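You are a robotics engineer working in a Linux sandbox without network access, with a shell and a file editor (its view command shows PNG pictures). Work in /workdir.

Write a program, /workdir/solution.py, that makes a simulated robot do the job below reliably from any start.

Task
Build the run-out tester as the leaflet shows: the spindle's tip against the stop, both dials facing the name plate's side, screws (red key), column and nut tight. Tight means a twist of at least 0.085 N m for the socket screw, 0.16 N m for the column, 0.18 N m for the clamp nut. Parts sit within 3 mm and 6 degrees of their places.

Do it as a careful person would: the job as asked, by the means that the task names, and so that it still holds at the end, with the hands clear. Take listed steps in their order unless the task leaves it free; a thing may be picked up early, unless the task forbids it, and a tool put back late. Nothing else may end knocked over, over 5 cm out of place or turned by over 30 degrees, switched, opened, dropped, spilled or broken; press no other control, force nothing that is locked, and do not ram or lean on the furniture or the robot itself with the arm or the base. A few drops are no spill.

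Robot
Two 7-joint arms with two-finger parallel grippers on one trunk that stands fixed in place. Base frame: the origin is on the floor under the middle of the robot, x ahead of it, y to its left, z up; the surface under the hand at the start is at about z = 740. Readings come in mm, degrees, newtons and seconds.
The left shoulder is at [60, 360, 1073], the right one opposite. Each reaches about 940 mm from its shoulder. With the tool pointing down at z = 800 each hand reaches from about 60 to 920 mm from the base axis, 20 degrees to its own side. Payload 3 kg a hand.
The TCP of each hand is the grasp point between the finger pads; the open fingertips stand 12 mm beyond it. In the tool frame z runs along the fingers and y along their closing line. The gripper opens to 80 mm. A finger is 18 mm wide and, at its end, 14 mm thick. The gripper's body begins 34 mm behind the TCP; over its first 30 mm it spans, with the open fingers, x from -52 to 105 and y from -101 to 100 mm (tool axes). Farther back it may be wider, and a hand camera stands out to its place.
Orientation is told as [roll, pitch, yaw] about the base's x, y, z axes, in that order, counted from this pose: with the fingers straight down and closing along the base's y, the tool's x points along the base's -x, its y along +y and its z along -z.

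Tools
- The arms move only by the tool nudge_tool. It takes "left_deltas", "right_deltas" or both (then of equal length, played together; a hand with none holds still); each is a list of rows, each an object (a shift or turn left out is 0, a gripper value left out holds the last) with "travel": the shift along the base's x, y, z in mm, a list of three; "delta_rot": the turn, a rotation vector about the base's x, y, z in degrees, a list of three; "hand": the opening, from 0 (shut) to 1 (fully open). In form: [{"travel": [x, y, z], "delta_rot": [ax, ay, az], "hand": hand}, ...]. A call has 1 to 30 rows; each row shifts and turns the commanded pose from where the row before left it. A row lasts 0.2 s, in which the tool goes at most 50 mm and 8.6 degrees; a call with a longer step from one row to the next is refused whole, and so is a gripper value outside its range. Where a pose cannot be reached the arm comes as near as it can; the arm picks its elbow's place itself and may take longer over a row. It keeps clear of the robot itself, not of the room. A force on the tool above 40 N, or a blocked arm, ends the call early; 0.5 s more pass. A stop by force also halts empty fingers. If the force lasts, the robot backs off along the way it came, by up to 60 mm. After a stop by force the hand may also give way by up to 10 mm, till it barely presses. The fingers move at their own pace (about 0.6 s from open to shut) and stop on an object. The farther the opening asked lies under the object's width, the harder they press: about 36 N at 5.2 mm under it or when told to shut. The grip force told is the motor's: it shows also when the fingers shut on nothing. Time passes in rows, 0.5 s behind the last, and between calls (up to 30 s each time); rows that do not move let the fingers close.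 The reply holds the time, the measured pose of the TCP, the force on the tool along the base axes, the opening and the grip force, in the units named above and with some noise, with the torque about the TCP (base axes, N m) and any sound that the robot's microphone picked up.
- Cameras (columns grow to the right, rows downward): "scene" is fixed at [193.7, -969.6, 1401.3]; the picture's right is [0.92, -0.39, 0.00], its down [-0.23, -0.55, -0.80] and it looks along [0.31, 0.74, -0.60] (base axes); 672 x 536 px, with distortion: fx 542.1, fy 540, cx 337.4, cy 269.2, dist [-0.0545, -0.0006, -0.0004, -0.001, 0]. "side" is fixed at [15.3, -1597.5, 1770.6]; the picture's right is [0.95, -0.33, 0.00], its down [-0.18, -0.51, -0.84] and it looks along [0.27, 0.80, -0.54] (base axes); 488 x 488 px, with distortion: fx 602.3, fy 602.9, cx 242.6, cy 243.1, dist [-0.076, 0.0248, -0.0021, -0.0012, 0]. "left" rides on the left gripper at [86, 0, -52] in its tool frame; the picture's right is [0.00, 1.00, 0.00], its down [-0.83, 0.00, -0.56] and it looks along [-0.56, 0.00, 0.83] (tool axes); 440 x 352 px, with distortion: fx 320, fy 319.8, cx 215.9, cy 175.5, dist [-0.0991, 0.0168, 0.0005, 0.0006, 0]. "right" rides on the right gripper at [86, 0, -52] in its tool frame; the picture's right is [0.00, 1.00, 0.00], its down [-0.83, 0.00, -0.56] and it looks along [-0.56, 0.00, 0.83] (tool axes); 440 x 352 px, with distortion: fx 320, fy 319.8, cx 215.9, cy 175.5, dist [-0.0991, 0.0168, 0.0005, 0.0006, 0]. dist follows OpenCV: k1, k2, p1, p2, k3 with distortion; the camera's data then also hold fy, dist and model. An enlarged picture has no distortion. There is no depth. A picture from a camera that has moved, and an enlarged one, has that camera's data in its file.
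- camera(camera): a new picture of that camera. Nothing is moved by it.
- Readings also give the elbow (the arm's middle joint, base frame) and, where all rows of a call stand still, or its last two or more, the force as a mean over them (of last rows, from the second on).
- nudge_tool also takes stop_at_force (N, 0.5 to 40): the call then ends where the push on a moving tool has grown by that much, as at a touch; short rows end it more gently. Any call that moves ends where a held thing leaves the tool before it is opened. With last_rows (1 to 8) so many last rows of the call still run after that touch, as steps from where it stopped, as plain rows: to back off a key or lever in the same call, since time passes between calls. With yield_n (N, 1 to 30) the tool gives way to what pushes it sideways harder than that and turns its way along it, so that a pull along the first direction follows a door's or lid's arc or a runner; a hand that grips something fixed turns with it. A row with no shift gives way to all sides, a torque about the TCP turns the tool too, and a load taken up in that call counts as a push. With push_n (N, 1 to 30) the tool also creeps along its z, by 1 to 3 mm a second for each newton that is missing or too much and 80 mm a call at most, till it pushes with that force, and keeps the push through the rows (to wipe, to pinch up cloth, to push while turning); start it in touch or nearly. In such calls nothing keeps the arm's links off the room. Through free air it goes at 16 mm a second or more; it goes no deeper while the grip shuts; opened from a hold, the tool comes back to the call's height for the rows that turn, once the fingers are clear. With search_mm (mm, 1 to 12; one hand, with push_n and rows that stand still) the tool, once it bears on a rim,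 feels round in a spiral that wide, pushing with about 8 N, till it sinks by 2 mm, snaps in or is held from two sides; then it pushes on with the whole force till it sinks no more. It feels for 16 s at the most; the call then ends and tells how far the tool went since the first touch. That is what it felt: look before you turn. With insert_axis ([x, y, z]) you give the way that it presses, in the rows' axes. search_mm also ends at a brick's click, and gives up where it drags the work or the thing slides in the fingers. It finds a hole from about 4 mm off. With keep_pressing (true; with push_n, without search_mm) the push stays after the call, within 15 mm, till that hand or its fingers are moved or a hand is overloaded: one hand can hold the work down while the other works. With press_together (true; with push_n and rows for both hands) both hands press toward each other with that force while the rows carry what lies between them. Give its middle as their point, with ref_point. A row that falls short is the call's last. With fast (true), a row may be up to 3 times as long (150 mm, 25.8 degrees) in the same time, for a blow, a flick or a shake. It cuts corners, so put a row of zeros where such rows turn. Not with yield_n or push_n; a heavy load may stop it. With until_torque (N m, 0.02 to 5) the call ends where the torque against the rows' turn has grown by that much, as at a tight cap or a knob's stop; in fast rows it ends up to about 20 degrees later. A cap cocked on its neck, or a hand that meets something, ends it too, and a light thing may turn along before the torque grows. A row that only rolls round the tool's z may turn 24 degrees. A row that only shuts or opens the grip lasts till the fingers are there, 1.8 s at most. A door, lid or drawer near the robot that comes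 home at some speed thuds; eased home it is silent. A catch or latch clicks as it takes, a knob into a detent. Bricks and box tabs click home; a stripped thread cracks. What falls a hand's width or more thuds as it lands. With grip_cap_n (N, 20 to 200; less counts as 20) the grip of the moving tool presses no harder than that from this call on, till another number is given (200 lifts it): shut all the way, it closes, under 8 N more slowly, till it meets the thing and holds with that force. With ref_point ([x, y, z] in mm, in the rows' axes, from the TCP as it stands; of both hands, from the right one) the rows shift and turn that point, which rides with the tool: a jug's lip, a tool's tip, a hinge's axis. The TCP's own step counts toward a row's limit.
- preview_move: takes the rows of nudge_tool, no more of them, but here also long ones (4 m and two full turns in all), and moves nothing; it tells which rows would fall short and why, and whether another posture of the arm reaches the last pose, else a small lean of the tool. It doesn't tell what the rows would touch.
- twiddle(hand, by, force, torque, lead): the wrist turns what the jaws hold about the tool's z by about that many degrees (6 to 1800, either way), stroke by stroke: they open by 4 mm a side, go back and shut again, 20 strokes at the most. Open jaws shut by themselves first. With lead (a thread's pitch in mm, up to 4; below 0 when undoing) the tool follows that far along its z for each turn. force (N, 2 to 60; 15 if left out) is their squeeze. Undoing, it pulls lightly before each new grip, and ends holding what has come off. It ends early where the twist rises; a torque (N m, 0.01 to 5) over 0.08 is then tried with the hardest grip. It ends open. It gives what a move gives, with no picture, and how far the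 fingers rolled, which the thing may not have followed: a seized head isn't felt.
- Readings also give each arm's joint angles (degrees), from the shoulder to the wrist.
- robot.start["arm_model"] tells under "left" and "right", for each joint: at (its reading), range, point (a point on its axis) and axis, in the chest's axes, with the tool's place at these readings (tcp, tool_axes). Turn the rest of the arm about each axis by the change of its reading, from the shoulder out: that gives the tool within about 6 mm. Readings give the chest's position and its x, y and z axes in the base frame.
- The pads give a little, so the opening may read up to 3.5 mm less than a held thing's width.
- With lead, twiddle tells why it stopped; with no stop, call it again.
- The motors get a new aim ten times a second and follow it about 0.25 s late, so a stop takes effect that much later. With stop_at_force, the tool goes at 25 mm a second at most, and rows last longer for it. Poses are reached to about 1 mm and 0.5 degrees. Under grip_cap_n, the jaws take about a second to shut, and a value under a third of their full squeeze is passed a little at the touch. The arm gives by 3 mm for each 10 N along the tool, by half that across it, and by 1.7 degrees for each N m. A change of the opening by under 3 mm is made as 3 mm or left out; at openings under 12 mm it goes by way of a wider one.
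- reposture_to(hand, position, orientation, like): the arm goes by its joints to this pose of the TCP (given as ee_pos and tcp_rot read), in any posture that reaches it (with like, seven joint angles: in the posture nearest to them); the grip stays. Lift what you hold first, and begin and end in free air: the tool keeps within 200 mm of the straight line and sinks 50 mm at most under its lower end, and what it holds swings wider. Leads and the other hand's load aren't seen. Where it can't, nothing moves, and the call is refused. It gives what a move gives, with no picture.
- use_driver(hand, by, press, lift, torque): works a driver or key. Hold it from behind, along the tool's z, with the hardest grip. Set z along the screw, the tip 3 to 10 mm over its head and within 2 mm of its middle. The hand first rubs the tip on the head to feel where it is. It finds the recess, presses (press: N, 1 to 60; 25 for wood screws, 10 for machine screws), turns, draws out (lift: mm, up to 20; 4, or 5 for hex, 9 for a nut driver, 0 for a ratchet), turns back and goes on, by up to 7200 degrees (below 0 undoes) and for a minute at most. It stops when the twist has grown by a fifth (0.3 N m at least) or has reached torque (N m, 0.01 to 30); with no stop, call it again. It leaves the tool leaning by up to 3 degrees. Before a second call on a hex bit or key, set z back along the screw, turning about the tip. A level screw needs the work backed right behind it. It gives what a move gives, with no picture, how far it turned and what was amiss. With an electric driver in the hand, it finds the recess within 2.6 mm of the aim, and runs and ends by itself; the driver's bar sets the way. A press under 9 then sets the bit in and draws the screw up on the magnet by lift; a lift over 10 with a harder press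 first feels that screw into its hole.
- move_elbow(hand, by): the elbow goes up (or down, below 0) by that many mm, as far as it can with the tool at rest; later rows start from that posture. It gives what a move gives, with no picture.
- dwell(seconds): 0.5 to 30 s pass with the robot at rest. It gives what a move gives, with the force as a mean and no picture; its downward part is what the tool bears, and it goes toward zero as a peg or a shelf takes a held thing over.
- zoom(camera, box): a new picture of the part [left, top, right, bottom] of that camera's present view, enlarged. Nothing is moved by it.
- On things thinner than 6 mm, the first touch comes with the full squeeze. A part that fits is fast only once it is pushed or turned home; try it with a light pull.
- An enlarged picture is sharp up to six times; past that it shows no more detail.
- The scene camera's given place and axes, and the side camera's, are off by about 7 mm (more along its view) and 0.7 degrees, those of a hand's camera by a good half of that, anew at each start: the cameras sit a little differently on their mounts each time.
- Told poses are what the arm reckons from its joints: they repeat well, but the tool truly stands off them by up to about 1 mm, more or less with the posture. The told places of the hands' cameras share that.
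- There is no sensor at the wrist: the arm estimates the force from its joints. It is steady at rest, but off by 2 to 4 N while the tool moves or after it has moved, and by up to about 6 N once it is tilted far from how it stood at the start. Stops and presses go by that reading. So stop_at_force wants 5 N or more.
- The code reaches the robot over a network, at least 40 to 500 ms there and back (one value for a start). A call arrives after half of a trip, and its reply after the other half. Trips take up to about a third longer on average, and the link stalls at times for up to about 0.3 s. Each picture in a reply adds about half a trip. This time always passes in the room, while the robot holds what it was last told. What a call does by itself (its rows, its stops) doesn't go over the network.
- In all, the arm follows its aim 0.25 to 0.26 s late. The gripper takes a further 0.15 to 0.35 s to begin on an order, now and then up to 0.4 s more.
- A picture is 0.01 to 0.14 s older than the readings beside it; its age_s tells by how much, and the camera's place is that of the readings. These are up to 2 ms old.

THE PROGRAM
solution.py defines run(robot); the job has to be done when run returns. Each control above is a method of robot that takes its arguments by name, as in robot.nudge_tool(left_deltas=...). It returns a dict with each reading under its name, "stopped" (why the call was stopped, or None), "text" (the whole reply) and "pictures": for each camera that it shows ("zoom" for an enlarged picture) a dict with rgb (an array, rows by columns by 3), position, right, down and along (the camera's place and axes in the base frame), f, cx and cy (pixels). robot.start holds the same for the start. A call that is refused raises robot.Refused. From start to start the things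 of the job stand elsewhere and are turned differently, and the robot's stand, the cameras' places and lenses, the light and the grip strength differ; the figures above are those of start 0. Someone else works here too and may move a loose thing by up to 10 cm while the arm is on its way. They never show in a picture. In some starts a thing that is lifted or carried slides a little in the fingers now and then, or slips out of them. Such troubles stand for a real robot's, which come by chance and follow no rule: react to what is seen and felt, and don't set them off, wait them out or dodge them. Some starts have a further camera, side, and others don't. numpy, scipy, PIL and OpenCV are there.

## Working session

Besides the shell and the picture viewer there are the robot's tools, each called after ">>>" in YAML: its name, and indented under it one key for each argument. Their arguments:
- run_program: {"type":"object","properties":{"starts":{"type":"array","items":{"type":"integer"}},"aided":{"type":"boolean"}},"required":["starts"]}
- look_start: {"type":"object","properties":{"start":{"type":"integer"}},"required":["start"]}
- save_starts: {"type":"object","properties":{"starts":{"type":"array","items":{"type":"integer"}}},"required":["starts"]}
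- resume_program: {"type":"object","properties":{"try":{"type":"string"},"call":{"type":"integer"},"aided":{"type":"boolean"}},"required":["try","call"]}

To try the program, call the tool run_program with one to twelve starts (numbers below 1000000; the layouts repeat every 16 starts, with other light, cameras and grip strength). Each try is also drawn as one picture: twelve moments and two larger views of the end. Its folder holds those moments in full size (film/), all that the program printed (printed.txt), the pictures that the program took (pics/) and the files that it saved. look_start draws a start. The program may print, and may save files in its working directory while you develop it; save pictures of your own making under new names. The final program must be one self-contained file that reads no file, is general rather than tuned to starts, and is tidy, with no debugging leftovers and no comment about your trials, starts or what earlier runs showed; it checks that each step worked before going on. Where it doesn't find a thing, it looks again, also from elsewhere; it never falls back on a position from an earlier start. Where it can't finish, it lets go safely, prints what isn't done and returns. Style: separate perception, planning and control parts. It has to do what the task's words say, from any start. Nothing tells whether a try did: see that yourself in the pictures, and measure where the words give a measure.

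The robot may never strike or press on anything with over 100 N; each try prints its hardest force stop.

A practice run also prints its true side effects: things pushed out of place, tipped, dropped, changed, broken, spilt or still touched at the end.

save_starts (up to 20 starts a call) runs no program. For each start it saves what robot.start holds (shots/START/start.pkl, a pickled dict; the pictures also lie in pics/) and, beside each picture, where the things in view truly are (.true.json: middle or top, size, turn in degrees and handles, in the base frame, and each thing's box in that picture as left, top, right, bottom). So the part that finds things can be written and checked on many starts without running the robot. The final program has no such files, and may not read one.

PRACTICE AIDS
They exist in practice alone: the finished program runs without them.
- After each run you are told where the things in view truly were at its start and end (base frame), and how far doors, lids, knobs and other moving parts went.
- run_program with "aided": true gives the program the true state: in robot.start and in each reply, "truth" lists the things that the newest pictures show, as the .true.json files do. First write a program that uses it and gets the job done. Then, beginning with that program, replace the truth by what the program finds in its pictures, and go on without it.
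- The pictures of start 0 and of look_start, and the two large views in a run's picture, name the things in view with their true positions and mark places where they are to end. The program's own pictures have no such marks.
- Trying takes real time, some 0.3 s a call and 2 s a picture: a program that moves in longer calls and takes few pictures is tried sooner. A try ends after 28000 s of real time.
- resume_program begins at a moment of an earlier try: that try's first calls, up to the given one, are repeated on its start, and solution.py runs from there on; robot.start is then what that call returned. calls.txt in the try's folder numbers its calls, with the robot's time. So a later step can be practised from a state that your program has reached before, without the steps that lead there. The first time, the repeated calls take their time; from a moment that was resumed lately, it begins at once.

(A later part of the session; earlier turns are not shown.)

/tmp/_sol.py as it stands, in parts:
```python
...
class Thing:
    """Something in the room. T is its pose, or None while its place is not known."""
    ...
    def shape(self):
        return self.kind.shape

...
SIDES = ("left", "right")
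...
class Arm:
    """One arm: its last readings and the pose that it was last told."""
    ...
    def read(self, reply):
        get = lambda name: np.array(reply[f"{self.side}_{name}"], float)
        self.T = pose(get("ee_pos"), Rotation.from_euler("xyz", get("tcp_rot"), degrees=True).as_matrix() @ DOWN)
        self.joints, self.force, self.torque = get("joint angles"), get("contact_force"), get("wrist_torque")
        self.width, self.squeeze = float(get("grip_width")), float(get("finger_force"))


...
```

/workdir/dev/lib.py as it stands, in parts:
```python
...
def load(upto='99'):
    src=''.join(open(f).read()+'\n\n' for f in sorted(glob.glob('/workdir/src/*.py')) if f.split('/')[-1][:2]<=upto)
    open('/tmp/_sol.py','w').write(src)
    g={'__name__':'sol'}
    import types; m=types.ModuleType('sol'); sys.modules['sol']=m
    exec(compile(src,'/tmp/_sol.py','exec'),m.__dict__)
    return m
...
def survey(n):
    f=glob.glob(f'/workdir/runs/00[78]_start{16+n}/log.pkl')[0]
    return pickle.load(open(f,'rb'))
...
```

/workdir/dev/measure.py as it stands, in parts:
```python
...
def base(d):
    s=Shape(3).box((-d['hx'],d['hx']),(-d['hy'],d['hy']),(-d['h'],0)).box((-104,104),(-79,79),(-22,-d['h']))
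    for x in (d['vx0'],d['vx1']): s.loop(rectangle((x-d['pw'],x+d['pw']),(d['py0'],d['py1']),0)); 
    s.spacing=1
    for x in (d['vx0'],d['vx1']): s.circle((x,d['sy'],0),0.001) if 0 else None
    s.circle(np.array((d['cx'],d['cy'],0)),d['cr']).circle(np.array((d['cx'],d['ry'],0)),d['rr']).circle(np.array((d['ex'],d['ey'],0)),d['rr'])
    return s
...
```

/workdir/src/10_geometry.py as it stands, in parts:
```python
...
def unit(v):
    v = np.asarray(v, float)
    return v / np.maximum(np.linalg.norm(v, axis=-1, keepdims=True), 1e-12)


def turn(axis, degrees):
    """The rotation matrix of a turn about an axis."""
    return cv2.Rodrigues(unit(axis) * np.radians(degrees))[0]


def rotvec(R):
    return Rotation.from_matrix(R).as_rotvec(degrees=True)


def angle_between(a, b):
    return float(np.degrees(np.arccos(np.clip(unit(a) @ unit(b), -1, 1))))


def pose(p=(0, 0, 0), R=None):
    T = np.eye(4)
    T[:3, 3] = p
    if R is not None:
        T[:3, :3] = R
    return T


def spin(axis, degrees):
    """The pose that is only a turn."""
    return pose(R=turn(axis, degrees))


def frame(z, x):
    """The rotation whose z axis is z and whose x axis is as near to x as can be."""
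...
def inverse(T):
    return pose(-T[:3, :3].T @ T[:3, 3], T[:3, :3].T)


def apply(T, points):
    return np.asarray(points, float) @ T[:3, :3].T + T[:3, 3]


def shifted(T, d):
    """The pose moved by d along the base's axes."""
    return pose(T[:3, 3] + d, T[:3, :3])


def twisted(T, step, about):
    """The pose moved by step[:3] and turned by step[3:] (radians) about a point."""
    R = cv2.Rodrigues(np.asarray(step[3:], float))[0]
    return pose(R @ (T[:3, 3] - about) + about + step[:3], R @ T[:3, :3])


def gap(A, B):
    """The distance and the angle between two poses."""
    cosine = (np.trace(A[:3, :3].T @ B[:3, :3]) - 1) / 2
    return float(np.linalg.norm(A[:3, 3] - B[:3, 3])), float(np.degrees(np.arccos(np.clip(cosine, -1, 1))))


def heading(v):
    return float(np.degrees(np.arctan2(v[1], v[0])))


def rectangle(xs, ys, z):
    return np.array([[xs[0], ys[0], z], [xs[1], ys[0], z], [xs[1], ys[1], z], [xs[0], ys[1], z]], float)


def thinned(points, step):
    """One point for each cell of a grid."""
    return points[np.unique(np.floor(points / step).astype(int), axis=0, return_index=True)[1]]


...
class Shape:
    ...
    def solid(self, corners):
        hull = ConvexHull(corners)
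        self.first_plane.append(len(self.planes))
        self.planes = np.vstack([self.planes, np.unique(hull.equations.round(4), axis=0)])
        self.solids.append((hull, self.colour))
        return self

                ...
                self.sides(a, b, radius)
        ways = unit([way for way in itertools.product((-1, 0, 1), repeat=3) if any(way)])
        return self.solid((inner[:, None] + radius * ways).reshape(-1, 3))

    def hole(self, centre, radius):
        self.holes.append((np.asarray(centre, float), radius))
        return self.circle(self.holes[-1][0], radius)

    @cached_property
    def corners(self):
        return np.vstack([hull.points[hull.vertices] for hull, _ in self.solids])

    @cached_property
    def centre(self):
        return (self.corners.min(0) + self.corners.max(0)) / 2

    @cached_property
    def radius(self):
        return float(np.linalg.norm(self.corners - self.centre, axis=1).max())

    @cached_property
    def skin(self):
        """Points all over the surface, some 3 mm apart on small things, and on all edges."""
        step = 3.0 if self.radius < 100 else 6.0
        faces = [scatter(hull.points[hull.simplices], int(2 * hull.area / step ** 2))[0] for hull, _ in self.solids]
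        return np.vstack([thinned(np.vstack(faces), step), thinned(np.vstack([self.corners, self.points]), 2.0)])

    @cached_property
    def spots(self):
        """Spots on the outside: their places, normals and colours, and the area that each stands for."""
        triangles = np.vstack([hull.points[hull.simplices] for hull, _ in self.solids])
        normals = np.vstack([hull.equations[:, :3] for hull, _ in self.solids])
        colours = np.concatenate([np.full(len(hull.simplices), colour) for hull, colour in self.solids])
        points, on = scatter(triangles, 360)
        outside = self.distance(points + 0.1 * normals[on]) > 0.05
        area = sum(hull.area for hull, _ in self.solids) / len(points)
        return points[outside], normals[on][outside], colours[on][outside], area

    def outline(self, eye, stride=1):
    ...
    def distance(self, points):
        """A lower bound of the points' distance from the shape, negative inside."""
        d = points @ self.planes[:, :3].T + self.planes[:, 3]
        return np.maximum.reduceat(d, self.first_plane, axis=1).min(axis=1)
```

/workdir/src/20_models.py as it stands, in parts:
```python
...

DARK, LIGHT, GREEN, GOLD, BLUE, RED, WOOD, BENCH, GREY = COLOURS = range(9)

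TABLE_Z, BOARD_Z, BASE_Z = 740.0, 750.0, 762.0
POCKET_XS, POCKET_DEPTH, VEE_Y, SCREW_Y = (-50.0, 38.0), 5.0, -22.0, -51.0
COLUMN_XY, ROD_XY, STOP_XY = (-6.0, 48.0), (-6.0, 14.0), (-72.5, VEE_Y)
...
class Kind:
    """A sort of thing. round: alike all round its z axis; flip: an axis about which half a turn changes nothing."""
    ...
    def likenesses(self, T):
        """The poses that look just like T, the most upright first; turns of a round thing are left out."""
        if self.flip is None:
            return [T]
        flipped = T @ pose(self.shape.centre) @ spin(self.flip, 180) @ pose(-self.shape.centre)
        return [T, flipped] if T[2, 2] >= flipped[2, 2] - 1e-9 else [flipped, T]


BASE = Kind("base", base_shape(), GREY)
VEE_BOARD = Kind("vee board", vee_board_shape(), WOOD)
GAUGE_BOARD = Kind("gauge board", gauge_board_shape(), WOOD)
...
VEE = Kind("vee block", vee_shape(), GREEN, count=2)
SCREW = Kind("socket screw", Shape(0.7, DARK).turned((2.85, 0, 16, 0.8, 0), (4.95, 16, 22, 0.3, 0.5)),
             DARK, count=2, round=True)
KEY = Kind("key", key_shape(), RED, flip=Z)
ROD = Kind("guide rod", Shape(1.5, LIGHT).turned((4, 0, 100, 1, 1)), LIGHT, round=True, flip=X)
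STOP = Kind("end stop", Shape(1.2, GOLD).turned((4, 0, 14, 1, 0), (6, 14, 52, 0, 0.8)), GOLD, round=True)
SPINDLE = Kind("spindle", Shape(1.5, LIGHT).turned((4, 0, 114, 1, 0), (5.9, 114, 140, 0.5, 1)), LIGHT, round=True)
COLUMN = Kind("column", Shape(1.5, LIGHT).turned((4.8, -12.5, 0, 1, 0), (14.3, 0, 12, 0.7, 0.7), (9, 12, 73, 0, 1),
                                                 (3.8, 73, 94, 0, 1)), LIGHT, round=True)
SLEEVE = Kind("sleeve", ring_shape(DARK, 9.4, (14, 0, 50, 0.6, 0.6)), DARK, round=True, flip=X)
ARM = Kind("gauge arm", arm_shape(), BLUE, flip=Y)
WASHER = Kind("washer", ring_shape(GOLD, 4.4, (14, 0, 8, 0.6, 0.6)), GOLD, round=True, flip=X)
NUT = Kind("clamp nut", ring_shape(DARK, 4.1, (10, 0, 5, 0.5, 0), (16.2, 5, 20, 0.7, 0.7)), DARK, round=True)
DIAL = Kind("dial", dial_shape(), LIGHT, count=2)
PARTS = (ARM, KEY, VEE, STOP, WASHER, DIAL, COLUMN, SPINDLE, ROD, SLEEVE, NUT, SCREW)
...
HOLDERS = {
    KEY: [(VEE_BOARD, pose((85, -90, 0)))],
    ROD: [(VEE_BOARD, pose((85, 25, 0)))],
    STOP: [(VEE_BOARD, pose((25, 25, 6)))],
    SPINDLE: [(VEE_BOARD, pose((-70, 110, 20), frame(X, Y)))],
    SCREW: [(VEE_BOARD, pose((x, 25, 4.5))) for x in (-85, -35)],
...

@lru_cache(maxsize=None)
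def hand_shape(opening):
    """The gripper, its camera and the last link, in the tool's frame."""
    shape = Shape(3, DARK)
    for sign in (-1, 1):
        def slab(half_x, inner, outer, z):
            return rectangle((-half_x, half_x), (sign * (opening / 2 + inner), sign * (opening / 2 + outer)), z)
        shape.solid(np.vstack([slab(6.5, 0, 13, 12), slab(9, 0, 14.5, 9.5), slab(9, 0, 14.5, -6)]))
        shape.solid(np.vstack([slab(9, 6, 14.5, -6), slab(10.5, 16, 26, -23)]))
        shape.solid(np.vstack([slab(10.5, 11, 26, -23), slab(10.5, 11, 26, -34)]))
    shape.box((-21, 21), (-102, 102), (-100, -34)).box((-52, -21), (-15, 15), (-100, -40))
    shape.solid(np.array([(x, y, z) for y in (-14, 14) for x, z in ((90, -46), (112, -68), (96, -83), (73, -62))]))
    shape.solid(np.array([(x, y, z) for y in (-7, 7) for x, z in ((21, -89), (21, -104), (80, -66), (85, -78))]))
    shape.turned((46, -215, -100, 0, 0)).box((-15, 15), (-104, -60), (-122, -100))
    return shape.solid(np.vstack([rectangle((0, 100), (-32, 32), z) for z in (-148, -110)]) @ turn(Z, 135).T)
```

View /tmp/m.png

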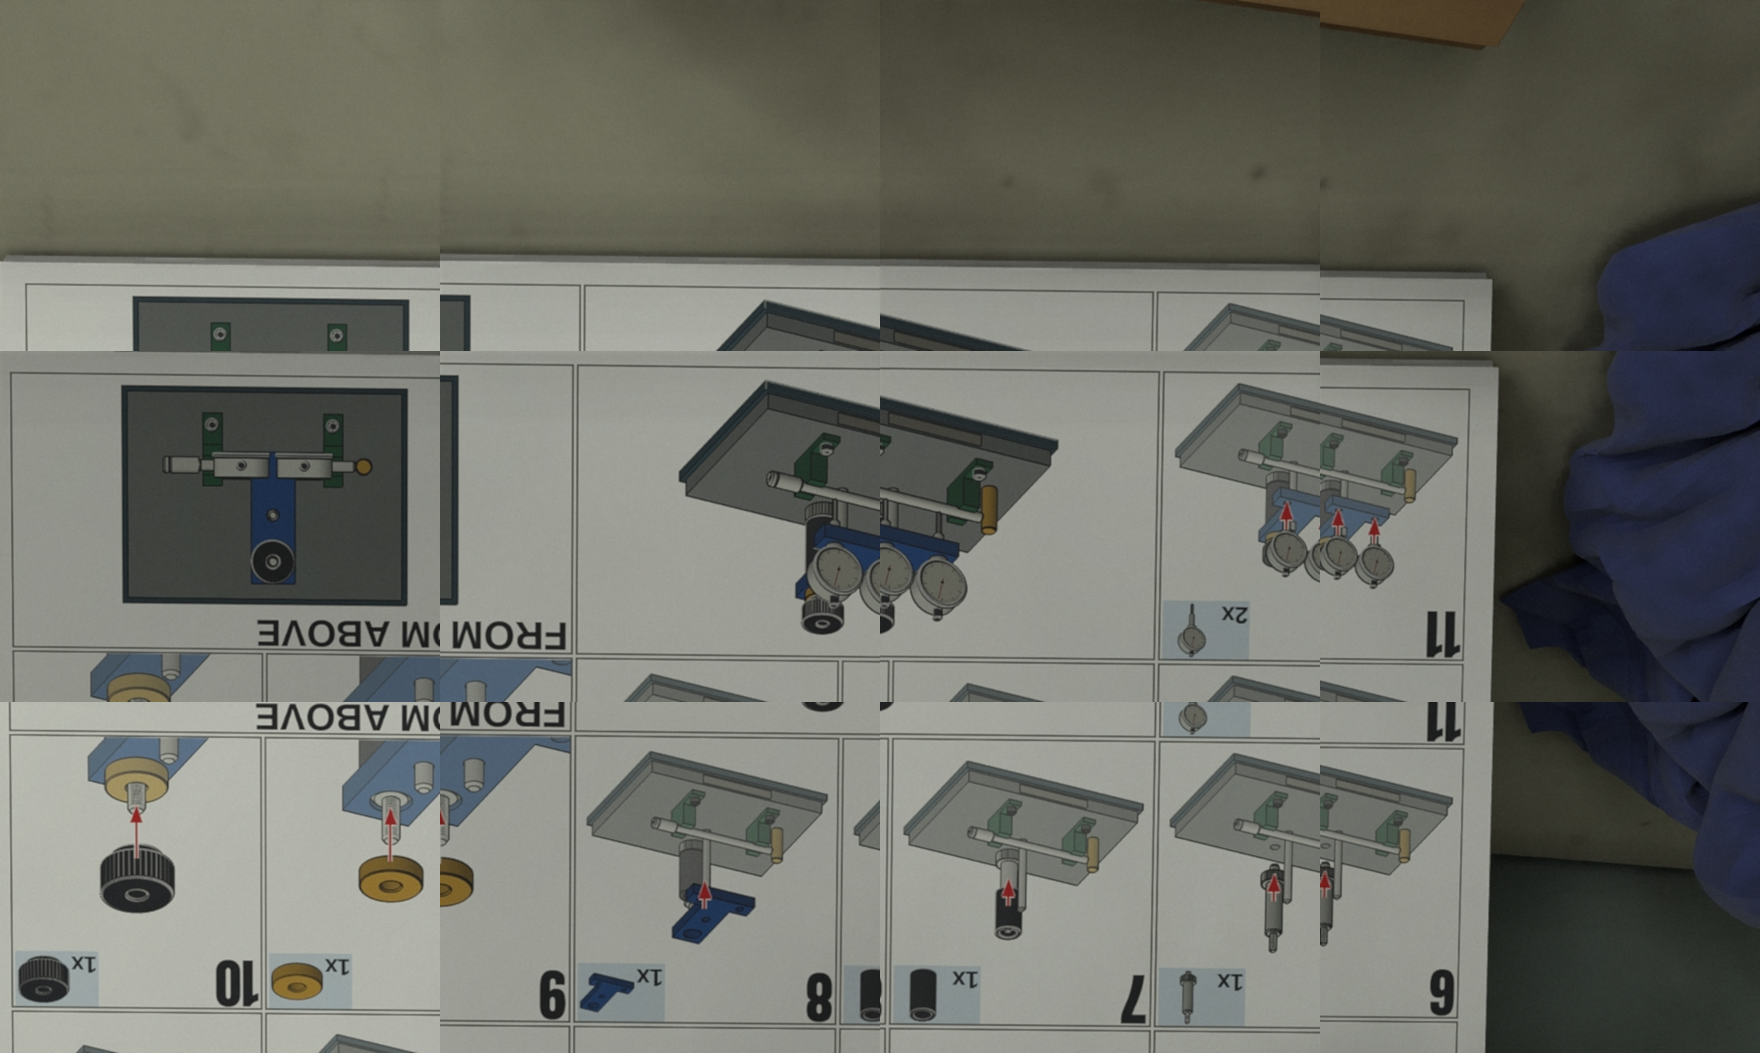

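```bash
cd /workdir && ls /tmp/fix*.pkl | wc -l; python - <<'E'
import re
p='src/10_geometry.py'; s=open(p).read()
old=s[s.index('    @cached_property\n    def skin(self):'):s.index('    @cached_property\n    def spots(self):')]
new='''    @cached_property
    def skin(self):
        """Points along the edges of all solids."""
        step = 2.0 if self.radius < 100 else 4.0
        lines = [self.corners]
        for hull, _ in self.solids:
            for face, neighbours in enumerate(hull.neighbors):
                for k, other in enumerate(neighbours):
                    if other > face and hull.equations[face, :3] @ hull.equations[other, :3] < 0.999:
                        a, b = hull.points[np.delete(hull.simplices[face], k)]
                        lines.append(np.linspace(a, b, int(np.linalg.norm(b - a) / step) + 2))
        return thinned(np.vstack(lines), 0.8 * step)

    @cached_property
    def bottoms(self):
        """The directions, in the shape's axes, that point down when it lies at rest."""
        weight = np.average([hull.points[hull.vertices].mean(0) for hull, _ in self.solids], axis=0,
                            weights=[hull.volume for hull, _ in self.solids])
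        faces = ConvexHull(self.corners).equations
        feet = weight - faces[:, :3] * (faces[:, :3] @ weight + faces[:, 3])[:, None]
        return faces[(feet @ faces[:, :3].T + faces[:, 3]).max(axis=1) < 1e-3, :3]

'''
s=s.replace(old,new)
s=s.replace('''def twisted(T, step, about):''','''def backed(T, distance):
    """The pose moved back along its own z axis."""
    return shifted(T, -distance * T[:3, 2])


def twisted(T, step, about):''')
s=s.replace('''def rotvec(R):''','''def aligning(a, b):
    """The smallest rotation that takes the direction a to b."""
    axis = np.cross(unit(a), unit(b))
    return turn(axis if np.linalg.norm(axis) > 1e-9 else frame(a, X)[:, 0], angle_between(a, b))


def rotvec(R):''')
open(p,'w').write(s)

p='src/20_models.py'; s=open(p).read()
s=s.replace('''@lru_cache(maxsize=None)
def hand_shape(opening):
    """The gripper, its camera and the last link, in the tool's frame."""
''','''def hand_shape(opening):
    """The gripper, its camera and the last link, in the tool's frame."""
    return hand_kind(round(opening)).shape


@lru_cache(maxsize=None)
def hand_kind(opening):
''')
s=s.replace('''    return shape.solid(np.vstack([rectangle((0, 100), (-32, 32), z) for z in (-148, -110)]) @ turn(Z, 135).T)''','''    shape.solid(np.vstack([rectangle((0, 100), (-32, 32), z) for z in (-148, -110)]) @ turn(Z, 135).T)
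    return Kind("hand", shape, DARK)''')
open(p,'w').write(s)
E
cat > src/50_kinematics.py <<'E'
# ======================================================================================
# Planning: what the arms can reach
# ======================================================================================

DOWN = np.diag([-1.0, 1.0, -1.0])       # the tool with its fingers straight down, at yaw 0
LINK_RADIUS = 72.0


def tool_rotation(yaw, pitch=0.0):
    """Fingers down, turned by yaw; a pitch above 0 raises the camera's side."""
    return turn(Z, yaw) @ turn(Y, pitch) @ DOWN


def swing_and_yaw(R):
    """A tool rotation as the lean of its z axis (a rotation vector) and the yaw before that lean."""
    lean = aligning(-Z, R[:, 2])
    return rotvec(lean), heading((lean.T @ R @ DOWN)[:, 0])


def glide(A, B, long_way=False, step=48.0, turn_step=8.3):
    """Evenly spaced poses from A (left out) to B; long_way rolls the tool the other way round."""
    (swing_a, yaw_a), (swing_b, yaw_b) = swing_and_yaw(A[:3, :3]), swing_and_yaw(B[:3, :3])
    roll = (yaw_b - yaw_a + 180) % 360 - 180
    roll -= np.copysign(360, roll) * long_way
    travel, lean = B[:3, 3] - A[:3, 3], swing_b - swing_a
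    n = int(np.ceil(max(1e-6, np.linalg.norm(travel) / step, np.hypot(roll, np.linalg.norm(lean)) / turn_step)))
    while True:
        s = np.arange(1, n + 1) / n
        swings = Rotation.from_rotvec(swing_a + np.outer(s, lean), degrees=True).as_matrix()
        poses = [pose(A[:3, 3] + k * travel, S @ tool_rotation(yaw_a + k * roll)) for k, S in zip(s, swings)]
        if max(gap(a, b)[1] for a, b in zip([A] + poses, poses)) <= turn_step + 0.2:
            return poses
        n += 1


class Chain:
    """The joints of one arm. forward and follow work on many postures at once."""

    SEEDS = np.array([(swivel, -15 - abs(swivel) / 3, -swivel, 135, -swivel / 2, 55, roll)
                      for swivel in (0, 50, -50) for roll in (-150, -45, 60)], float)

    def __init__(self, model, chest):
        self.rest = np.array(model["at"], float)
        self.low, self.high = np.array(model["range"], float).T
        self.points = apply(chest, model["point"])
        self.axes = unit(model["axis"]) @ chest[:3, :3].T
        u, _, vt = np.linalg.svd(np.array(model["tool_axes"], float).T)
        self.tool = chest @ pose(model["tcp"], u @ vt)
        self.solved = {}

    def forward(self, q):
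        """The tool poses, and the points and axes of the joints."""
        R, p = np.tile(np.eye(3), (len(q), 1, 1)), np.zeros((len(q), 3))
        points, axes = [], []
        for j, angle in enumerate(np.radians(q - self.rest).T):
            points.append(R @ self.points[j] + p)
            axes.append(R @ self.axes[j])
            x, y, z = self.axes[j]
            K = np.array([[0, -z, y], [z, 0, -x], [-y, x, 0]])
            R = R @ (np.eye(3) + np.sin(angle)[:, None, None] * K + (1 - np.cos(angle))[:, None, None] * (K @ K))
            p = points[-1] - R @ self.points[j]
        T = np.tile(np.eye(4), (len(q), 1, 1))
        T[:, :3, :3], T[:, :3, 3] = R, p
        return T @ self.tool, np.stack(points, 1), np.stack(axes, 1)

    def follow(self, q, target, iterations=3):
        """Small joint steps toward a pose, as the arm takes them: the new joints and what is left over in mm."""
        for left in range(iterations, -1, -1):
            T, points, axes = self.forward(q)
            turn_left = Rotation.from_matrix(target[:3, :3] @ T[:, :3, :3].transpose(0, 2, 1)).as_rotvec()
            error = np.hstack([(target[:3, 3] - T[:, :3, 3]) / 300, turn_left])
            if not left or np.abs(error).max() < 3e-4:
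                return q, 300 * np.linalg.norm(error, axis=1)
            J = np.concatenate([np.cross(axes, T[:, None, :3, 3] - points) / 300, axes], axis=2)
            eased = J * np.clip(np.minimum(q - self.low, self.high - q) / 15, 0.05, 1)[:, :, None]
            step = eased @ np.linalg.solve(J.transpose(0, 2, 1) @ eased + 1e-3 * np.eye(6), error[:, :, None])
            step = np.degrees(step[:, :, 0])
            step /= np.maximum(np.abs(step).max(axis=1, keepdims=True) / 20, 1)
            q = np.clip(q + step, self.low, self.high)

    def trace(self, q, path):
        """The postures along a path from q on; None if the arm would fall short or meet a joint's end."""
        postures = []
        for T in path:
            (q,), (left_over,) = self.follow(q[None], T)
            if left_over > 1.5 or self.margin(q) < min(2.0, self.margin(postures[-1]) if postures else 0.0):
                return None
            postures.append(q)
        return postures

    def margin(self, q):
        return np.minimum(q - self.low, self.high - q).min(axis=-1)

    def strain(self, q):
        """How awkward postures are; 0 is easy."""
        return (np.maximum(25 - self.margin(q), 0) / 14) ** 2 + (q[..., 2] / 70) ** 2 + (q[..., 4] / 110) ** 2 \
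            + np.maximum(70 - q[..., 3], 0) / 20

    def postures(self, T):
        """The postures that reach a pose, or one much like it; the easiest first."""
        key = (*np.rint(T[:3, 3] / 20), *np.rint(T[:3, 1:3].ravel() * 12))
        if key not in self.solved:
            q, left_over = self.follow(self.SEEDS, T, 14)
            q = q[(left_over < 1.5) & (self.margin(q) > 4)]
            self.solved[key] = q[np.argsort(self.strain(q))]
        return self.solved[key]

    def links(self, q):
        """The middles of balls that fill the arm from the elbow to the wrist."""
        (T,), (points,), _ = self.forward(np.array([q]))
        return np.vstack([np.linspace(points[3], points[5], 5), backed(T, 200)[:3, 3]])
E
cat > src/55_world.py <<'E'
# ======================================================================================
# Planning: what is on the bench, and the room that it leaves
# ======================================================================================

class Failure(Exception):
    """A step did not work."""


class World:
    """The things on the bench, as far as they are known."""

    def __init__(self):
        self.base = Thing(BASE)
        self.boards, self.scenery = [], []
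        self.parts = [Thing(kind) for kind in PARTS for _ in range(kind.count)]
        self.built = []

    @property
    def fixtures(self):
        return [self.base] + self.boards + self.scenery

    def known(self, *but):
        return [part for part in self.parts if part.T is not None and part not in but]

    def things(self, *but):
        return [thing for thing in self.fixtures + self.parts if thing.T is not None and thing not in but]

    def loose(self, kind=None):
        return [part for part in self.parts if part not in self.built and kind in (None, part.kind)]

    def holders(self, kind):
        return [board.T @ T for board in self.boards for holder, T in HOLDERS.get(kind, ()) if board.kind is holder]

    def move_base(self, T):
        for part in self.built:
            part.T = T @ inverse(self.base.T) @ part.T
        self.base.T = T

    def level_under(self, point):
        """The height of the board, or else of the bench, under a point."""
        on_board = any((np.abs(apply(inverse(board.T), point)[:2]) < (135, 155)).all() for board in self.boards)
        return BOARD_Z if on_board else TABLE_Z


class Room:
    """The free room among some things, and beside the links of an arm."""

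    def __init__(self, things, links=np.zeros((0, 3))):
        self.links = links
        self.items = [(thing.shape, inverse(thing.T), apply(thing.T, thing.shape.skin)) for thing in things]
        self.lows = np.array([skin.min(0) for *_, skin in self.items]).reshape(-1, 3)
        self.highs = np.array([skin.max(0) for *_, skin in self.items]).reshape(-1, 3)

    def near(self, low, high):
        return [self.items[i] for i in np.flatnonzero(((self.lows < high) & (self.highs > low)).all(axis=1))]

    def around(self, shape, T, most=15.0):
        """How far a shape at a pose is from everything, up to most; below 0 it collides."""
        corners, back = apply(T, shape.corners), inverse(T)
        low, high = corners.min(0) - most, corners.max(0) + most
        least = min(most, corners[:, 2].min() - TABLE_Z)
        if len(self.links):
            least = min(least, shape.distance(apply(back, self.links)).min() - LINK_RADIUS)
        for other, other_back, skin in self.near(low, high):
            if least < -1:
                break
            skin = skin[((skin > low) & (skin < high)).all(axis=1)]
            least = min(least, other.distance(apply(other_back, corners)).min(),
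                        shape.distance(apply(back, skin)).min() if len(skin) else most)
        return least

    def around_links(self, links, most=15.0):
        """The same for the links of an arm."""
        reach = LINK_RADIUS + most
        gaps = [reach, links[:, 2].min() - TABLE_Z]
        for other, back, skin in self.near(links.min(0) - reach, links.max(0) + reach):
            close = links[other.distance(apply(back, links)) < reach]
            if len(close):
                gaps.append(np.linalg.norm(skin[::4, None] - close, axis=2).min() if other.radius < 200 else
                            other.distance(apply(back, close)).min())
        if len(self.links):
            gaps.append(np.linalg.norm(links[:, None] - self.links, axis=2).min() - LINK_RADIUS)
        return min(gaps) - LINK_RADIUS

    def posture(self, chain, T):
        """The easiest posture that reaches a pose with its links clear, or None."""
        return next((q for q in chain.postures(T) if self.around_links(chain.links(q)) > 5), None)


def lying_on(part, others):
    """Those of the others that lifting the part would lift or tip."""
    def hit(other):
        room = Room([other])
        now = room.around(part.shape, shifted(part.T, 3 * Z))
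        return min(room.around(part.shape, shifted(part.T, rise * Z)) for rise in (7, 12, 20, 35)) < min(now, -1.0) \
            or now < -2.5

    return [other for other in others if other.centre[2] > part.centre[2] - 8 and hit(other)]


def resting_places(world, part, count=6):
    """Poses in which a part could be laid aside, with free room round them; the nearest first."""
    down = part.T[:3, :3].T @ -Z
    bottom = part.shape.bottoms[np.argmax(part.shape.bottoms @ down)]
    R = aligning(part.T[:3, :3] @ bottom, -Z) @ part.T[:3, :3]
    lowest = ((part.shape.corners - part.shape.centre) @ R[2]).min()
    clutter = cKDTree(np.vstack([skin[skin[:, 2] > BOARD_Z + 2, :2] for *_, skin in Room(world.things(part)).items]))
    spots = np.array([apply(board.T, (x, y, 0)) for board in world.boards
                      for x in range(-120, 121, 15) for y in range(-135, 136, 15)
                      if min(135 - abs(x), 155 - abs(y)) > 0.6 * part.shape.radius + 20])
    free = np.minimum(clutter.query(spots[:, :2])[0] - part.shape.radius, 40)
    away = np.linalg.norm(spots - part.centre, axis=1)
    order = [i for i in np.argsort(away / 25 - free) if free[i] > 3 and away[i] > 40]
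    return [pose(spots[i] - lowest * Z, turn(Z, yaw) @ R) @ pose(-part.shape.centre)
            for i in order[:2 * count:2] for yaw in (0, 60, -60)]
E
cat > src/60_grasps.py <<'E'
# ======================================================================================
# Planning: how a part is taken, handed over and put in
# ======================================================================================

STAND_OFF = 45.0            # the straight way into and out of a grasp
FINGER_GAPS = ((6.0, 0.0), (3.5, 0.5), (2.0, 1.3))      # between each open finger and the part, with its cost
PAD_SPOTS = ((0, 3, 0.0), (0, 6, 0.2), (0, 8, 0.6), (0, 9.5, 1.2), (4.5, 7.5, 1.0), (-4.5, 7.5, 1.0))
HAND_OVER_COST = 3.5


def along_axis(width, *stations):
    """Pinches across a round part, for (place on its axis, cost) pairs."""
    return [((0, 0, z), Y, width, cost) for z, cost in stations]


# Where a part can be pinched: (point, closing line, width, cost).
PINCHES = {
    VEE: [((0, -2, 19), X, 14, 0), ((0, -26, 4.7), X, 14, 1.2), ((0, 0, 24), Y, 30, 0.4), ((0, -11.5, 5), Y, 53, 1.5),
          ((0, 10, 17), Z, 34, 1.2), ((0, -10, 17), Z, 34, 1.2), ((0, -28, 4.7), Z, 9.4, 1.5)],
    SCREW: along_axis(9.9, (19, 0), (20, 0.3)) + along_axis(5.7, (5, 0.2), (3, 0.4)) + [((0, 0, 11), Z, 22, 1.5)],
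    KEY: [((0, 0, 104.5), Y, 15, 0)],
    ROD: along_axis(8, (86, 0), (70, 0.2), (50, 0.3)),
    STOP: along_axis(12, (41, 0), (28, 0.3)) + along_axis(8, (4, 1)),
    SPINDLE: along_axis(8, *((z, abs(z - 78) / 50) for z in range(36, 101, 8))) + along_axis(11.8, (127, 0.8)),
    COLUMN: along_axis(18, (62, 0), (66, 0.3), (48, 0.1), (35, 0), (24, 0)) + along_axis(28.6, (6, 1)),
    SLEEVE: along_axis(28, (42, 0), (45, 0.3), (25, 0), (11, 0.2)) + [((0, 0, 25), Z, 50, 1.2)],
    ARM: [((0, y, 6), X, 32, abs(y + 30) / 40) for y in (-48, -34, -17, 0)]
    + [((x, -70, 6), Y, 20, 1.5) for x in (-27, 27)] + [((0, y, 6), Z, 12, 1) for y in (-70, -48, -17)],
    WASHER: along_axis(28, (4, 0)) + [((8, 0, 4), Z, 8, 0.6)],
    NUT: along_axis(32.4, (12.5, 0), (15, 0.3)) + along_axis(20, (2.5, 1)) + [((0, 0, 10), Z, 20, 0.8)],
    DIAL: [((0, 0, z), Y, 18.2, 0) for z in (2, 9)] + [((0, 0, 0), turn(Y, a) @ X, 41, 0.3 + abs(a) / 60) for a in (0, 25, -25, 50, -50)]
    + [((0, 0, -37), turn(Z, a) @ X, 8, 0.9) for a in range(0, 180, 30)],
}


@dataclass(eq=False)
class Grasp:
    """A way to hold a part: T is the tool's pose in the part's frame."""
    T: np.ndarray
    width: float
    cost: float

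    @property
    def coaxial(self):
        return self.T[2, 2] < -0.999 and np.hypot(*self.T[:2, 3]) < 0.1


@lru_cache(maxsize=None)
def grasps(kind):
    """All grasps in which only the pads touch the part."""
    found = []
    for point, closing, width, cost in PINCHES[kind]:
        hand = hand_shape(width + 2)
        angles = range(0, 360, 15) if not kind.round or point[0] else (0,) if closing is Z else range(0, 181, 15)
        for angle, (x, z, extra), side in itertools.product(angles, PAD_SPOTS, (1, -1)):
            approach = turn(closing, angle) @ frame(closing, -Z)[:, 0]
            R = frame(approach, np.cross(side * closing, approach))
            T = pose(point - R @ (x, 0, z), R)
            skin = apply(inverse(T), kind.shape.skin)
            if hand.distance(skin).min() > 0.3 and hand_shape(width + 12).distance(skin).min() > 2:
                found.append(Grasp(T, width, cost + extra + 0.15 * (angle % 90 != 0)))
    return found


def same_poses(kind, T, step=15):
    """The poses that a part cannot tell from T; those of a round part include the ones with a level y axis."""
    if not kind.round:
        return kind.likenesses(T)
    level = lambda P: pose(P[:3, 3], frame(P[:3, 2], Z if abs(P[2, 2]) < 0.99 else X))
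    return [level(P) @ spin(Z, angle) for P in kind.likenesses(T) for angle in range(0, 360, step)]


@dataclass(eq=False)
class Contact:
    """An arm's tool at a part, with the opening at which it comes or goes and its posture."""
    arm: object
    grasp: Grasp
    part_pose: np.ndarray
    opening: float
    posture: np.ndarray
    cost: float

    @property
    def T(self):
        return self.part_pose @ self.grasp.T


@dataclass
class Plan:
    """Take, give and receive (None without a hand-over), and put."""
    cost: float
    take: Contact
    put: Contact
    give: Contact = None
    receive: Contact = None


class Site:
    """The ways in which the hands can get at a part in any of some poses. They are worked out when asked for."""

    def __init__(self, kind, ways, poses, things, lean_cost, rise, shunned=()):
        self.kind, self.grasps, self.poses, self.rise, self.shunned = kind, ways, poses, rise, shunned
        self.room = Room([thing for thing in things if thing.kind.colour != SOFT])
        self.soft = Room([thing for thing in things if thing.kind.colour == SOFT])
        downward = -np.array(poses)[:, 2, :3] @ np.array([grasp.T[:3, 2] for grasp in ways]).T
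        lean = np.degrees(np.arccos(np.clip(downward.T, -1, 1)))
        self.bounds = np.where(lean < 66, lean_cost * (lean / 30) ** 2, np.inf)
        self.least = self.bounds.min(axis=1)
        self.fit = lru_cache(maxsize=None)(self.fit)
        self.best = lru_cache(maxsize=None)(self.best)

    def fit(self, g, p):
        """The cost of the tightness round a grasp at a pose, and the best opening there."""
        grasp, T = self.grasps[g], self.poses[p] @ self.grasps[g].T
        best = np.inf, None
        for finger_gap, cost in FINGER_GAPS:
            hand = hand_shape(grasp.width + 2 * finger_gap)
            if cost < best[0] and self.room.around(hand, T, 1) > 0.2 and way_is_free(self.kind, grasp, finger_gap):
                free = 5.0
                for step in [shifted(T, Z * z) for z in (4, 15, *range(30, int(self.rise), 20))] + \
                            [backed(T, d) for d in (12, 25, STAND_OFF)]:
                    free = min(free, self.room.around(hand, step, 5)) if free > 0.5 else free
                if free > 0.5:
                    cost += 0.12 * (5 - free) ** 2 + (self.soft.items != [] and self.soft.around(hand, T, 1) < 0)
                    best = min(best, (cost, grasp.width + 2 * finger_gap))
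        return best

    def best(self, g, arm):
        """The best contact of an arm by a grasp, or None."""
        best = None
        for p in np.argsort(self.bounds[g]):
            if self.bounds[g, p] + 0.15 >= (best.cost if best else np.inf):
                break
            T = self.poses[p] @ self.grasps[g].T
            cost, opening = self.fit(g, p)
            cost += self.bounds[g, p] + sum(5.0 for other, S in self.shunned if other is arm and
                                            (np.array(gap(S, T)) < (12, 25)).all())
            if cost < (best.cost if best else np.inf):
                q = self.room.posture(arm.chain, T)
                if q is not None and cost + arm.chain.strain(q) < (best.cost if best else np.inf):
                    best = Contact(arm, self.grasps[g], self.poses[p], opening, q, cost + arm.chain.strain(q))
        return best


@lru_cache(maxsize=None)
def way_is_free(kind, grasp, finger_gap):
    """Whether the open fingers get in and out past the part itself."""
    skin, hand = apply(inverse(grasp.T), kind.shape.skin), hand_shape(grasp.width + 2 * finger_gap)
    return all(hand.distance(skin + d * Z).min() > 0.6 * min(finger_gap, 3.5) for d in (0, 8, 18, 30, STAND_OFF))


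class Planner:
    """Finds the cheapest way to bring a part to one of some poses."""

    def __init__(self, world, arms):
        self.world, self.arms = world, arms

    def plan(self, part, goals, rise, coaxial=False, shunned=(), hand_over=True):
        """rise: how far above its goal the part comes in; shunned: (arm, tool pose) pairs that have failed."""
        kind, ways, things = part.kind, grasps(part.kind), self.world.things(part)
        takes = Site(kind, ways, same_poses(kind, part.T), things, 0.5, 20, shunned)
        puts = Site(kind, ways, goals, things, 1.6, rise, shunned)
        costs = np.array([grasp.cost for grasp in ways])
        puts.least[[coaxial and not grasp.coaxial for grasp in ways]] = np.inf
        best = self.direct(takes, puts, costs)
        if hand_over and (best is None or best.cost > HAND_OVER_COST + 1):
            best = self.handed(takes, puts, costs, best.cost if best else np.inf) or best
        return best

    def crossing(self, contact):
        """The cost of reaching over to the other arm's side."""
        return max(0.0, -contact.T[1, 3] * np.sign(contact.arm.chain.points[1, 1]) + 60) / 150

    def direct(self, takes, puts, costs):
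        best, bounds = None, 1.5 * costs + takes.least + puts.least
        for g in np.argsort(bounds):
            if bounds[g] + 0.3 >= (best.cost if best else np.inf):
                break
            for arm in self.arms:
                take = takes.best(g, arm)
                put = take and puts.best(g, arm)
                if put:
                    cost = 1.5 * costs[g] + take.cost + put.cost + self.crossing(take)
                    if best is None or cost < best.cost:
                        best = Plan(cost, take, put)
        return best

    def handed(self, takes, puts, costs, limit):
        """The best plan with a hand-over that costs less than limit, or None."""
        def contacts(site, weight, most):
            found, bounds = [], weight * costs + site.least
            for g in np.argsort(bounds):
                if len(found) >= most or bounds[g] + HAND_OVER_COST >= limit:
                    break
                found += [(weight * costs[g] + c.cost + self.crossing(c), c) for c in (site.best(g, arm) for arm in self.arms) if c]
            return found

        pairs = [(a + b + HAND_OVER_COST, take, put) for (a, take), (b, put) in
                 itertools.product(contacts(takes, 0.8, 240), contacts(puts, 1.2, 30)) if take.arm is not put.arm]
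        best, tried = None, 0
        for cost, take, put in sorted(pairs, key=lambda pair: pair[0])[:2500]:
            for P in same_poses(takes.kind, np.eye(4), 45):
                if cost + 0.3 >= limit or tried > 25:
                    return best
                tightness, opening = hands_apart(take.grasp, put.grasp, tuple(P.ravel()))
                if cost + tightness < limit:
                    tried += 1
                    meeting = self.meeting(takes.room, take, put, P, opening)
                    if meeting and cost + tightness + meeting[0].cost + meeting[1].cost < limit:
                        limit = cost + tightness + meeting[0].cost + meeting[1].cost
                        best = Plan(limit, take, put, *meeting)
        return best

    def meeting(self, room, take, put, P, opening):
        """The two contacts of a hand-over, low over a free spot of the bench; or None."""
        giver, taker = take.grasp.T[:3, 2], (P @ put.grasp.T)[:3, 2]
        across = -np.sign(take.arm.chain.points[1, 1]) * Y
        level = frame(across, -Z) @ frame(giver - taker, giver + taker).T

        def contacts(point, R):
            T = pose(point, R) @ pose(-take.grasp.T[:3, 3])
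            found = []
            for arm, grasp, part_pose, width in ((take.arm, take.grasp, T, take.grasp.width + 7), (put.arm, put.grasp, T @ P, opening)):
                tool = part_pose @ grasp.T
                q = room.posture(arm.chain, tool) if room.around(hand_shape(width), tool, 25) > 20 else None
                if q is None or room.posture(arm.chain, backed(tool, STAND_OFF)) is None:
                    return None
                found.append(Contact(arm, grasp, part_pose, width, q, 0.5 * arm.chain.strain(q)))
            links = [contact.arm.chain.links(contact.posture) for contact in found]
            return found if Room([], links[0]).around_links(links[1]) > 10 else None

        rolls = (0, 30, -30, 60, -60) if angle_between(giver, taker) < 150 else range(0, 360, 45)
        turns = [turn(Z, yaw) @ turn(Y, roll) @ level for yaw in (0, 30, -30) for roll in rolls]
        rated = [(found[0].cost + found[1].cost, R) for R, found in ((R, contacts((480, 0, 980), R)) for R in turns) if found]
        spots = sorted(itertools.product((420, 480, 540), (-180, -90, 0, 90, 180), (860, 900, 940, 980)),
                       key=lambda p: p[2] - min(np.linalg.norm(p[:2] - self.world.base.centre[:2]), 170) + 0.1 * abs(p[1]))
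        for cost, R in sorted(rated, key=lambda entry: entry[0])[:1]:
            for spot in spots:
                found = contacts(spot, R)
                if found and found[0].cost + found[1].cost < cost + 0.4:
                    return found
        return None


@lru_cache(maxsize=None)
def hands_apart(giver, taker, likeness):
    """The cost of the tightness between two hands on one part, and the opening for the one that takes it."""
    T = inverse(giver.T) @ np.reshape(likeness, (4, 4)) @ taker.T
    if T[2, 2] > 0.55:
        return np.inf, None
    high = shifted(np.eye(4), 2 * TABLE_Z * Z)
    for finger_gap, cost in FINGER_GAPS[:2]:
        free = 6.0
        moves = [(giver.width, taker.width + 2 * finger_gap, backed(T, d)) for d in (0, 10, 22, STAND_OFF)]
        moves += [(giver.width + 7, taker.width, shifted(T, d * Z)) for d in (0, 10, 22, STAND_OFF)]
        for giver_opening, taker_opening, P in moves:
            if free > 2.4:
                free = min(free, hand_room(round(giver_opening)).around(hand_shape(taker_opening), high @ P, 6))
        if free > 2.4:
            return cost + 0.15 * (6 - free) ** 2, taker.width + 2 * finger_gap
    return np.inf, None


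@lru_cache(maxsize=None)
def hand_room(opening):
    """The room round a hand that stands far above the bench."""
    return Room([Thing(hand_kind(opening), pose(2 * TABLE_Z * Z))])
E
sed -i 's/^DARK, LIGHT, GREEN, GOLD, BLUE, RED, WOOD, BENCH, GREY = COLOURS = range(9)/DARK, LIGHT, GREEN, GOLD, BLUE, RED, WOOD, BENCH, GREY = COLOURS = range(9)\nSOFT = -1       # stands for the colour of cloth, which may be brushed/' src/20_models.py
cat > dev/t_plan.py <<'E'
import sys,time; sys.path.insert(0,'dev'); from lib import *
S=load('70'); from sol import *
KINDS={k.name:k for k in PARTS+(BASE,VEE_BOARD,GAUGE_BOARD)}
SEATS=[(VEE,pose((x,VEE_Y,-5)),15,False) for x in POCKET_XS]+[(SCREW,pose((x,SCREW_Y,-5)),20,False) for x in POCKET_XS]+[
 (ROD,pose((*ROD_XY,-14)),24,False),(STOP,pose((*STOP_XY,-14)),24,False),(SPINDLE,pose((-66.5,VEE_Y,27.66),frame(X,Z)),20,False),
 (COLUMN,pose((*COLUMN_XY,0)),20,True),(SLEEVE,pose((*COLUMN_XY,12)),90,False),(ARM,pose((*COLUMN_XY,62)),42,False),(WASHER,pose((*COLUMN_XY,74)),30,False),(NUT,pose((*COLUMN_XY,90)),20,True),
 (DIAL,pose((-29,VEE_Y,100)),52,False),(DIAL,pose((17,VEE_Y,100)),52,False)]
def world_of(n):
    th,mo=pickle.load(open(f'/tmp/fix{n}.pkl','rb')); th=[Thing(KINDS[k],T) for k,T in th]
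    w=World(); w.base=th[0]; w.boards=th[1:3]; w.parts=th[3:]
    st=survey(n)['start']; arms=[Arm(s,st) for s in SIDES]
    return w,arms
def d(c): return f"{c.arm.side[0]} w{c.grasp.width:.0f} o{c.opening:.0f} lean{angle_between(c.T[:3,2],-Z):.0f} c{c.cost:.1f}"
if __name__=='__main__':
  for n in map(int,sys.argv[1:]):
    w,arms=world_of(n); P=Planner(w,arms); print('== layout',n)
    for kind,T,rise,co in SEATS:
        ps=[p for p in w.loose(kind) if p.T is not None]
        if not ps: print(kind.name,'missing'); continue
        part=ps[0]; t0=time.time(); on=lying_on(part,[p for p in w.loose() if p is not part and p.T is not None])
        pl=P.plan(part,same_poses(kind,w.base.T@T),rise,co)
        s=f"{kind.name:12s} tilt{angle_between(part.T[:3,2],Z):4.0f} {time.time()-t0:4.1f}s "+(f'UNDER {[o.kind.name for o in on]} ' if on else '')
        if pl is None: print(s,'NONE',part.centre.round())
        elif pl.cost>float(__import__('os').environ.get('C',0)) or on: print(s,f'{pl.cost:.1f}',d(pl.take),'|',d(pl.put),('| HO '+d(pl.give)+' '+d(pl.receive)+str(pl.give.T[:3,3].round())) if pl.give else '',flush=True)
        part.T=w.base.T@T; w.built.append(part)
E
export OMP_NUM_THREADS=1; time python dev/t_plan.py 0
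```

```text
16
== layout 0
vee block    tilt   0  0.9s  0.0 l w14 o26 lean0 c0.0 | l w14 o26 lean0 c0.0 
vee block    tilt   1  0.2s  2.5 l w14 o26 lean15 c1.8 | l w14 o26 lean15 c0.5 
socket screw tilt  78  5.5s  6.4 l w10 o22 lean33 c0.6 | l w10 o22 lean45 c3.7 
socket screw tilt  83  3.5s  NONE [380. 201. 754.]
guide rod    tilt   2  0.5s  0.0 l w8 o20 lean2 c0.0 | l w8 o20 lean0 c0.0 
end stop     tilt   1  0.3s  0.1 l w12 o24 lean1 c0.0 | l w12 o24 lean0 c0.1 
spindle      tilt  90  2.9s  1.5 l w12 o24 lean0 c0.2 | l w12 o24 lean0 c0.1 
column       tilt  95  9.3s  6.0 r w18 o30 lean16 c0.6 | l w18 o30 lean0 c0.0 | HO r w18 o25 lean69 c0.1 l w18 o30 lean69 c0.1[540.   0. 860.]
sleeve       tilt   2  3.5s  1.2 r w28 o40 lean13 c0.2 | r w28 o40 lean15 c0.5 
gauge arm    tilt   3  2.4s  2.9 r w32 o44 lean16 c2.1 | r w32 o44 lean15 c0.4 
washer       tilt  39  2.5s  6.0 l w28 o40 lean39 c1.4 | l w28 o40 lean0 c0.0 
clamp nut    tilt   2  1.6s  3.1 r w32 o44 lean2 c2.3 | r w32 o44 lean0 c0.8 
dial         tilt  91  3.7s  15.4 r w41 o45 lean44 c4.1 | r w41 o53 lean50 c8.2 
dial         tilt  89  1.0s  5.7 r w8 o20 lean4 c0.1 | l w18 o30 lean0 c0.0 | HO r w8 o15 lean69 c0.1 l w18 o30 lean69 c0.1[540.   0. 860.]
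real	0m38.454s
user	0m37.680s
sys	0m0.300s
```

```bash
cd /workdir && export OMP_NUM_THREADS=1; cat > /tmp/d.py <<'E'
import sys; sys.path.insert(0,'dev'); from t_plan import *
w,arms=world_of(0); P=Planner(w,arms)
for p in w.parts: print(p.kind.name, apply(inverse(w.boards[0].T),p.centre).round(), (w.boards[0].T[:3,:3].T@p.T[:3,2]).round(2), round(apply(p.T,p.shape.corners)[:,2].min(),1), len(grasps(p.kind)), len(p.shape.skin))
part=w.loose(SCREW)[1]; ways=grasps(SCREW)
s=Site(SCREW,ways,same_poses(SCREW,part.T),w.things(part),.5,20)
for g in range(len(ways)):
    c=s.best(g,arms[0])
    if c: print(ways[g].T[:3,3].round(1),ways[g].T[:3,2].round(2),d(c))
part=w.loose(DIAL)[0]; ways=grasps(DIAL)
s=Site(DIAL,ways,same_poses(DIAL,part.T),w.things(part),.5,20)
print(part.T.round(2))
for g in range(len(ways)):
    c=s.best(g,arms[1])
    if c: print(ways[g].T[:3,3].round(1),ways[g].T[:3,2].round(2),d(c))
E
python /tmp/d.py | head -70
```

```text
gauge arm [525. -49.  16.] [-0.01  0.05  1.  ] 757.5 1312 436
key [ 85. -90.  55.] [ 0.02 -0.01  1.  ] 748.8 196 1128
vee block [-117.   47.   18.] [-0. -0.  1.] 750.8 1614 311
vee block [  -5. -148.   17.] [-0.01  0.01  1.  ] 750.6 1614 311
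end stop [25. 25. 33.] [-0.01 -0.    1.  ] 757.0 364 420
washer [ 529. -115.    2.] [ 0.11 -0.62  0.78] 740.6 444 204
dial [501. 104.   9.] [-0.97 -0.26 -0.01] 748.1 2142 908
dial [700.  54.  10.] [-0.7  -0.71  0.01] 749.8 2142 908
column [624.  -2.  11.] [ 0.89 -0.45 -0.09] 749.6 542 999
spindle [ -0. 110.  21.] [ 1.  0. -0.] 764.9 804 1050
guide rod [83. 25. 49.] [ 0.04 -0.01  1.  ] 749.2 316 734
sleeve [451.  62.  24.] [ 0.03 -0.01  1.  ] 748.6 526 498
clamp nut [660. -67.   9.] [ 0.02 -0.02  1.  ] 749.2 324 364
socket screw [-77. -50.   5.] [-0.25  0.95  0.21] 749.7 528 180
socket screw [-42. -41.   4.] [-0.07 -0.99  0.12] 749.9 528 180
[ 8.  0. 19.] [-1.  0. -0.] l w10 o22 lean7 c0.6
[ 8.  0. 19.] [-1.  0. -0.] l w10 o22 lean7 c0.6
[ 9.5  0.  19. ] [-1.  0. -0.] l w10 o22 lean7 c0.4
[ 9.5  0.  19. ] [-1.  0. -0.] l w10 o22 lean7 c0.4
[ 7.5  0.  23.5] [-1.  0. -0.] l w10 o22 lean7 c0.9
[ 7.5  0.  23.5] [-1.  0. -0.] l w10 o22 lean7 c0.8
[ 9.2  0.  16.5] [-0.97  0.    0.26] l w10 o22 lean22 c0.3
[ 9.2  0.  16.5] [-0.97  0.    0.26] l w10 o22 lean22 c0.3
[ 8.4  0.  21.4] [-0.97  0.    0.26] l w10 o22 lean22 c0.3
[ 8.4  0.  21.4] [-0.97  0.    0.26] l w10 o22 lean22 c0.3
[ 8.  0. 20.] [-1.  0. -0.] l w10 o22 lean7 c0.7
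[ 8.  0. 20.] [-1.  0. -0.] l w10 o22 lean7 c0.7
[ 9.5  0.  20. ] [-1.  0. -0.] l w10 o22 lean7 c0.4
[ 9.5  0.  20. ] [-1.  0. -0.] l w10 o22 lean7 c0.4
[ 7.5  0.  24.5] [-1.  0. -0.] l w10 o22 lean7 c0.9
[ 7.5  0.  24.5] [-1.  0. -0.] l w10 o22 lean7 c0.8
[ 9.2  0.  17.5] [-0.97  0.    0.26] l w10 o22 lean22 c0.3
[ 9.2  0.  17.5] [-0.97  0.    0.26] l w10 o22 lean22 c0.3
[ 8.4  0.  22.4] [-0.97  0.    0.26] l w10 o22 lean22 c0.3
[ 8.4  0.  22.4] [-0.97  0.    0.26] l w10 o22 lean22 c0.3
[9.5 0.  5. ] [-1.  0. -0.] l w6 o18 lean7 c0.5
[9.5 0.  5. ] [-1.  0. -0.] l w6 o18 lean7 c0.5
[[-9.8000e-01  6.0000e-02 -1.7000e-01  4.7532e+02]
 [-1.7000e-01  2.0000e-02  9.8000e-01 -3.3219e+02]
 [ 6.0000e-02  1.0000e+00 -1.0000e-02  7.5846e+02]
 [ 0.0000e+00  0.0000e+00  0.0000e+00  1.0000e+00]]
[3.4 7.5 2.9] [ 0. -1.  0.] r w41 o53 lean4 c0.0
[3.4 7.5 2.9] [ 0. -1.  0.] r w41 o53 lean4 c0.0
[1.6 7.7 1.3] [-0.2  -0.97 -0.17] r w41 o53 lean13 c1.1
[1.9 9.2 1.6] [-0.2  -0.97 -0.17] r w41 o53 lean13 c1.1
```

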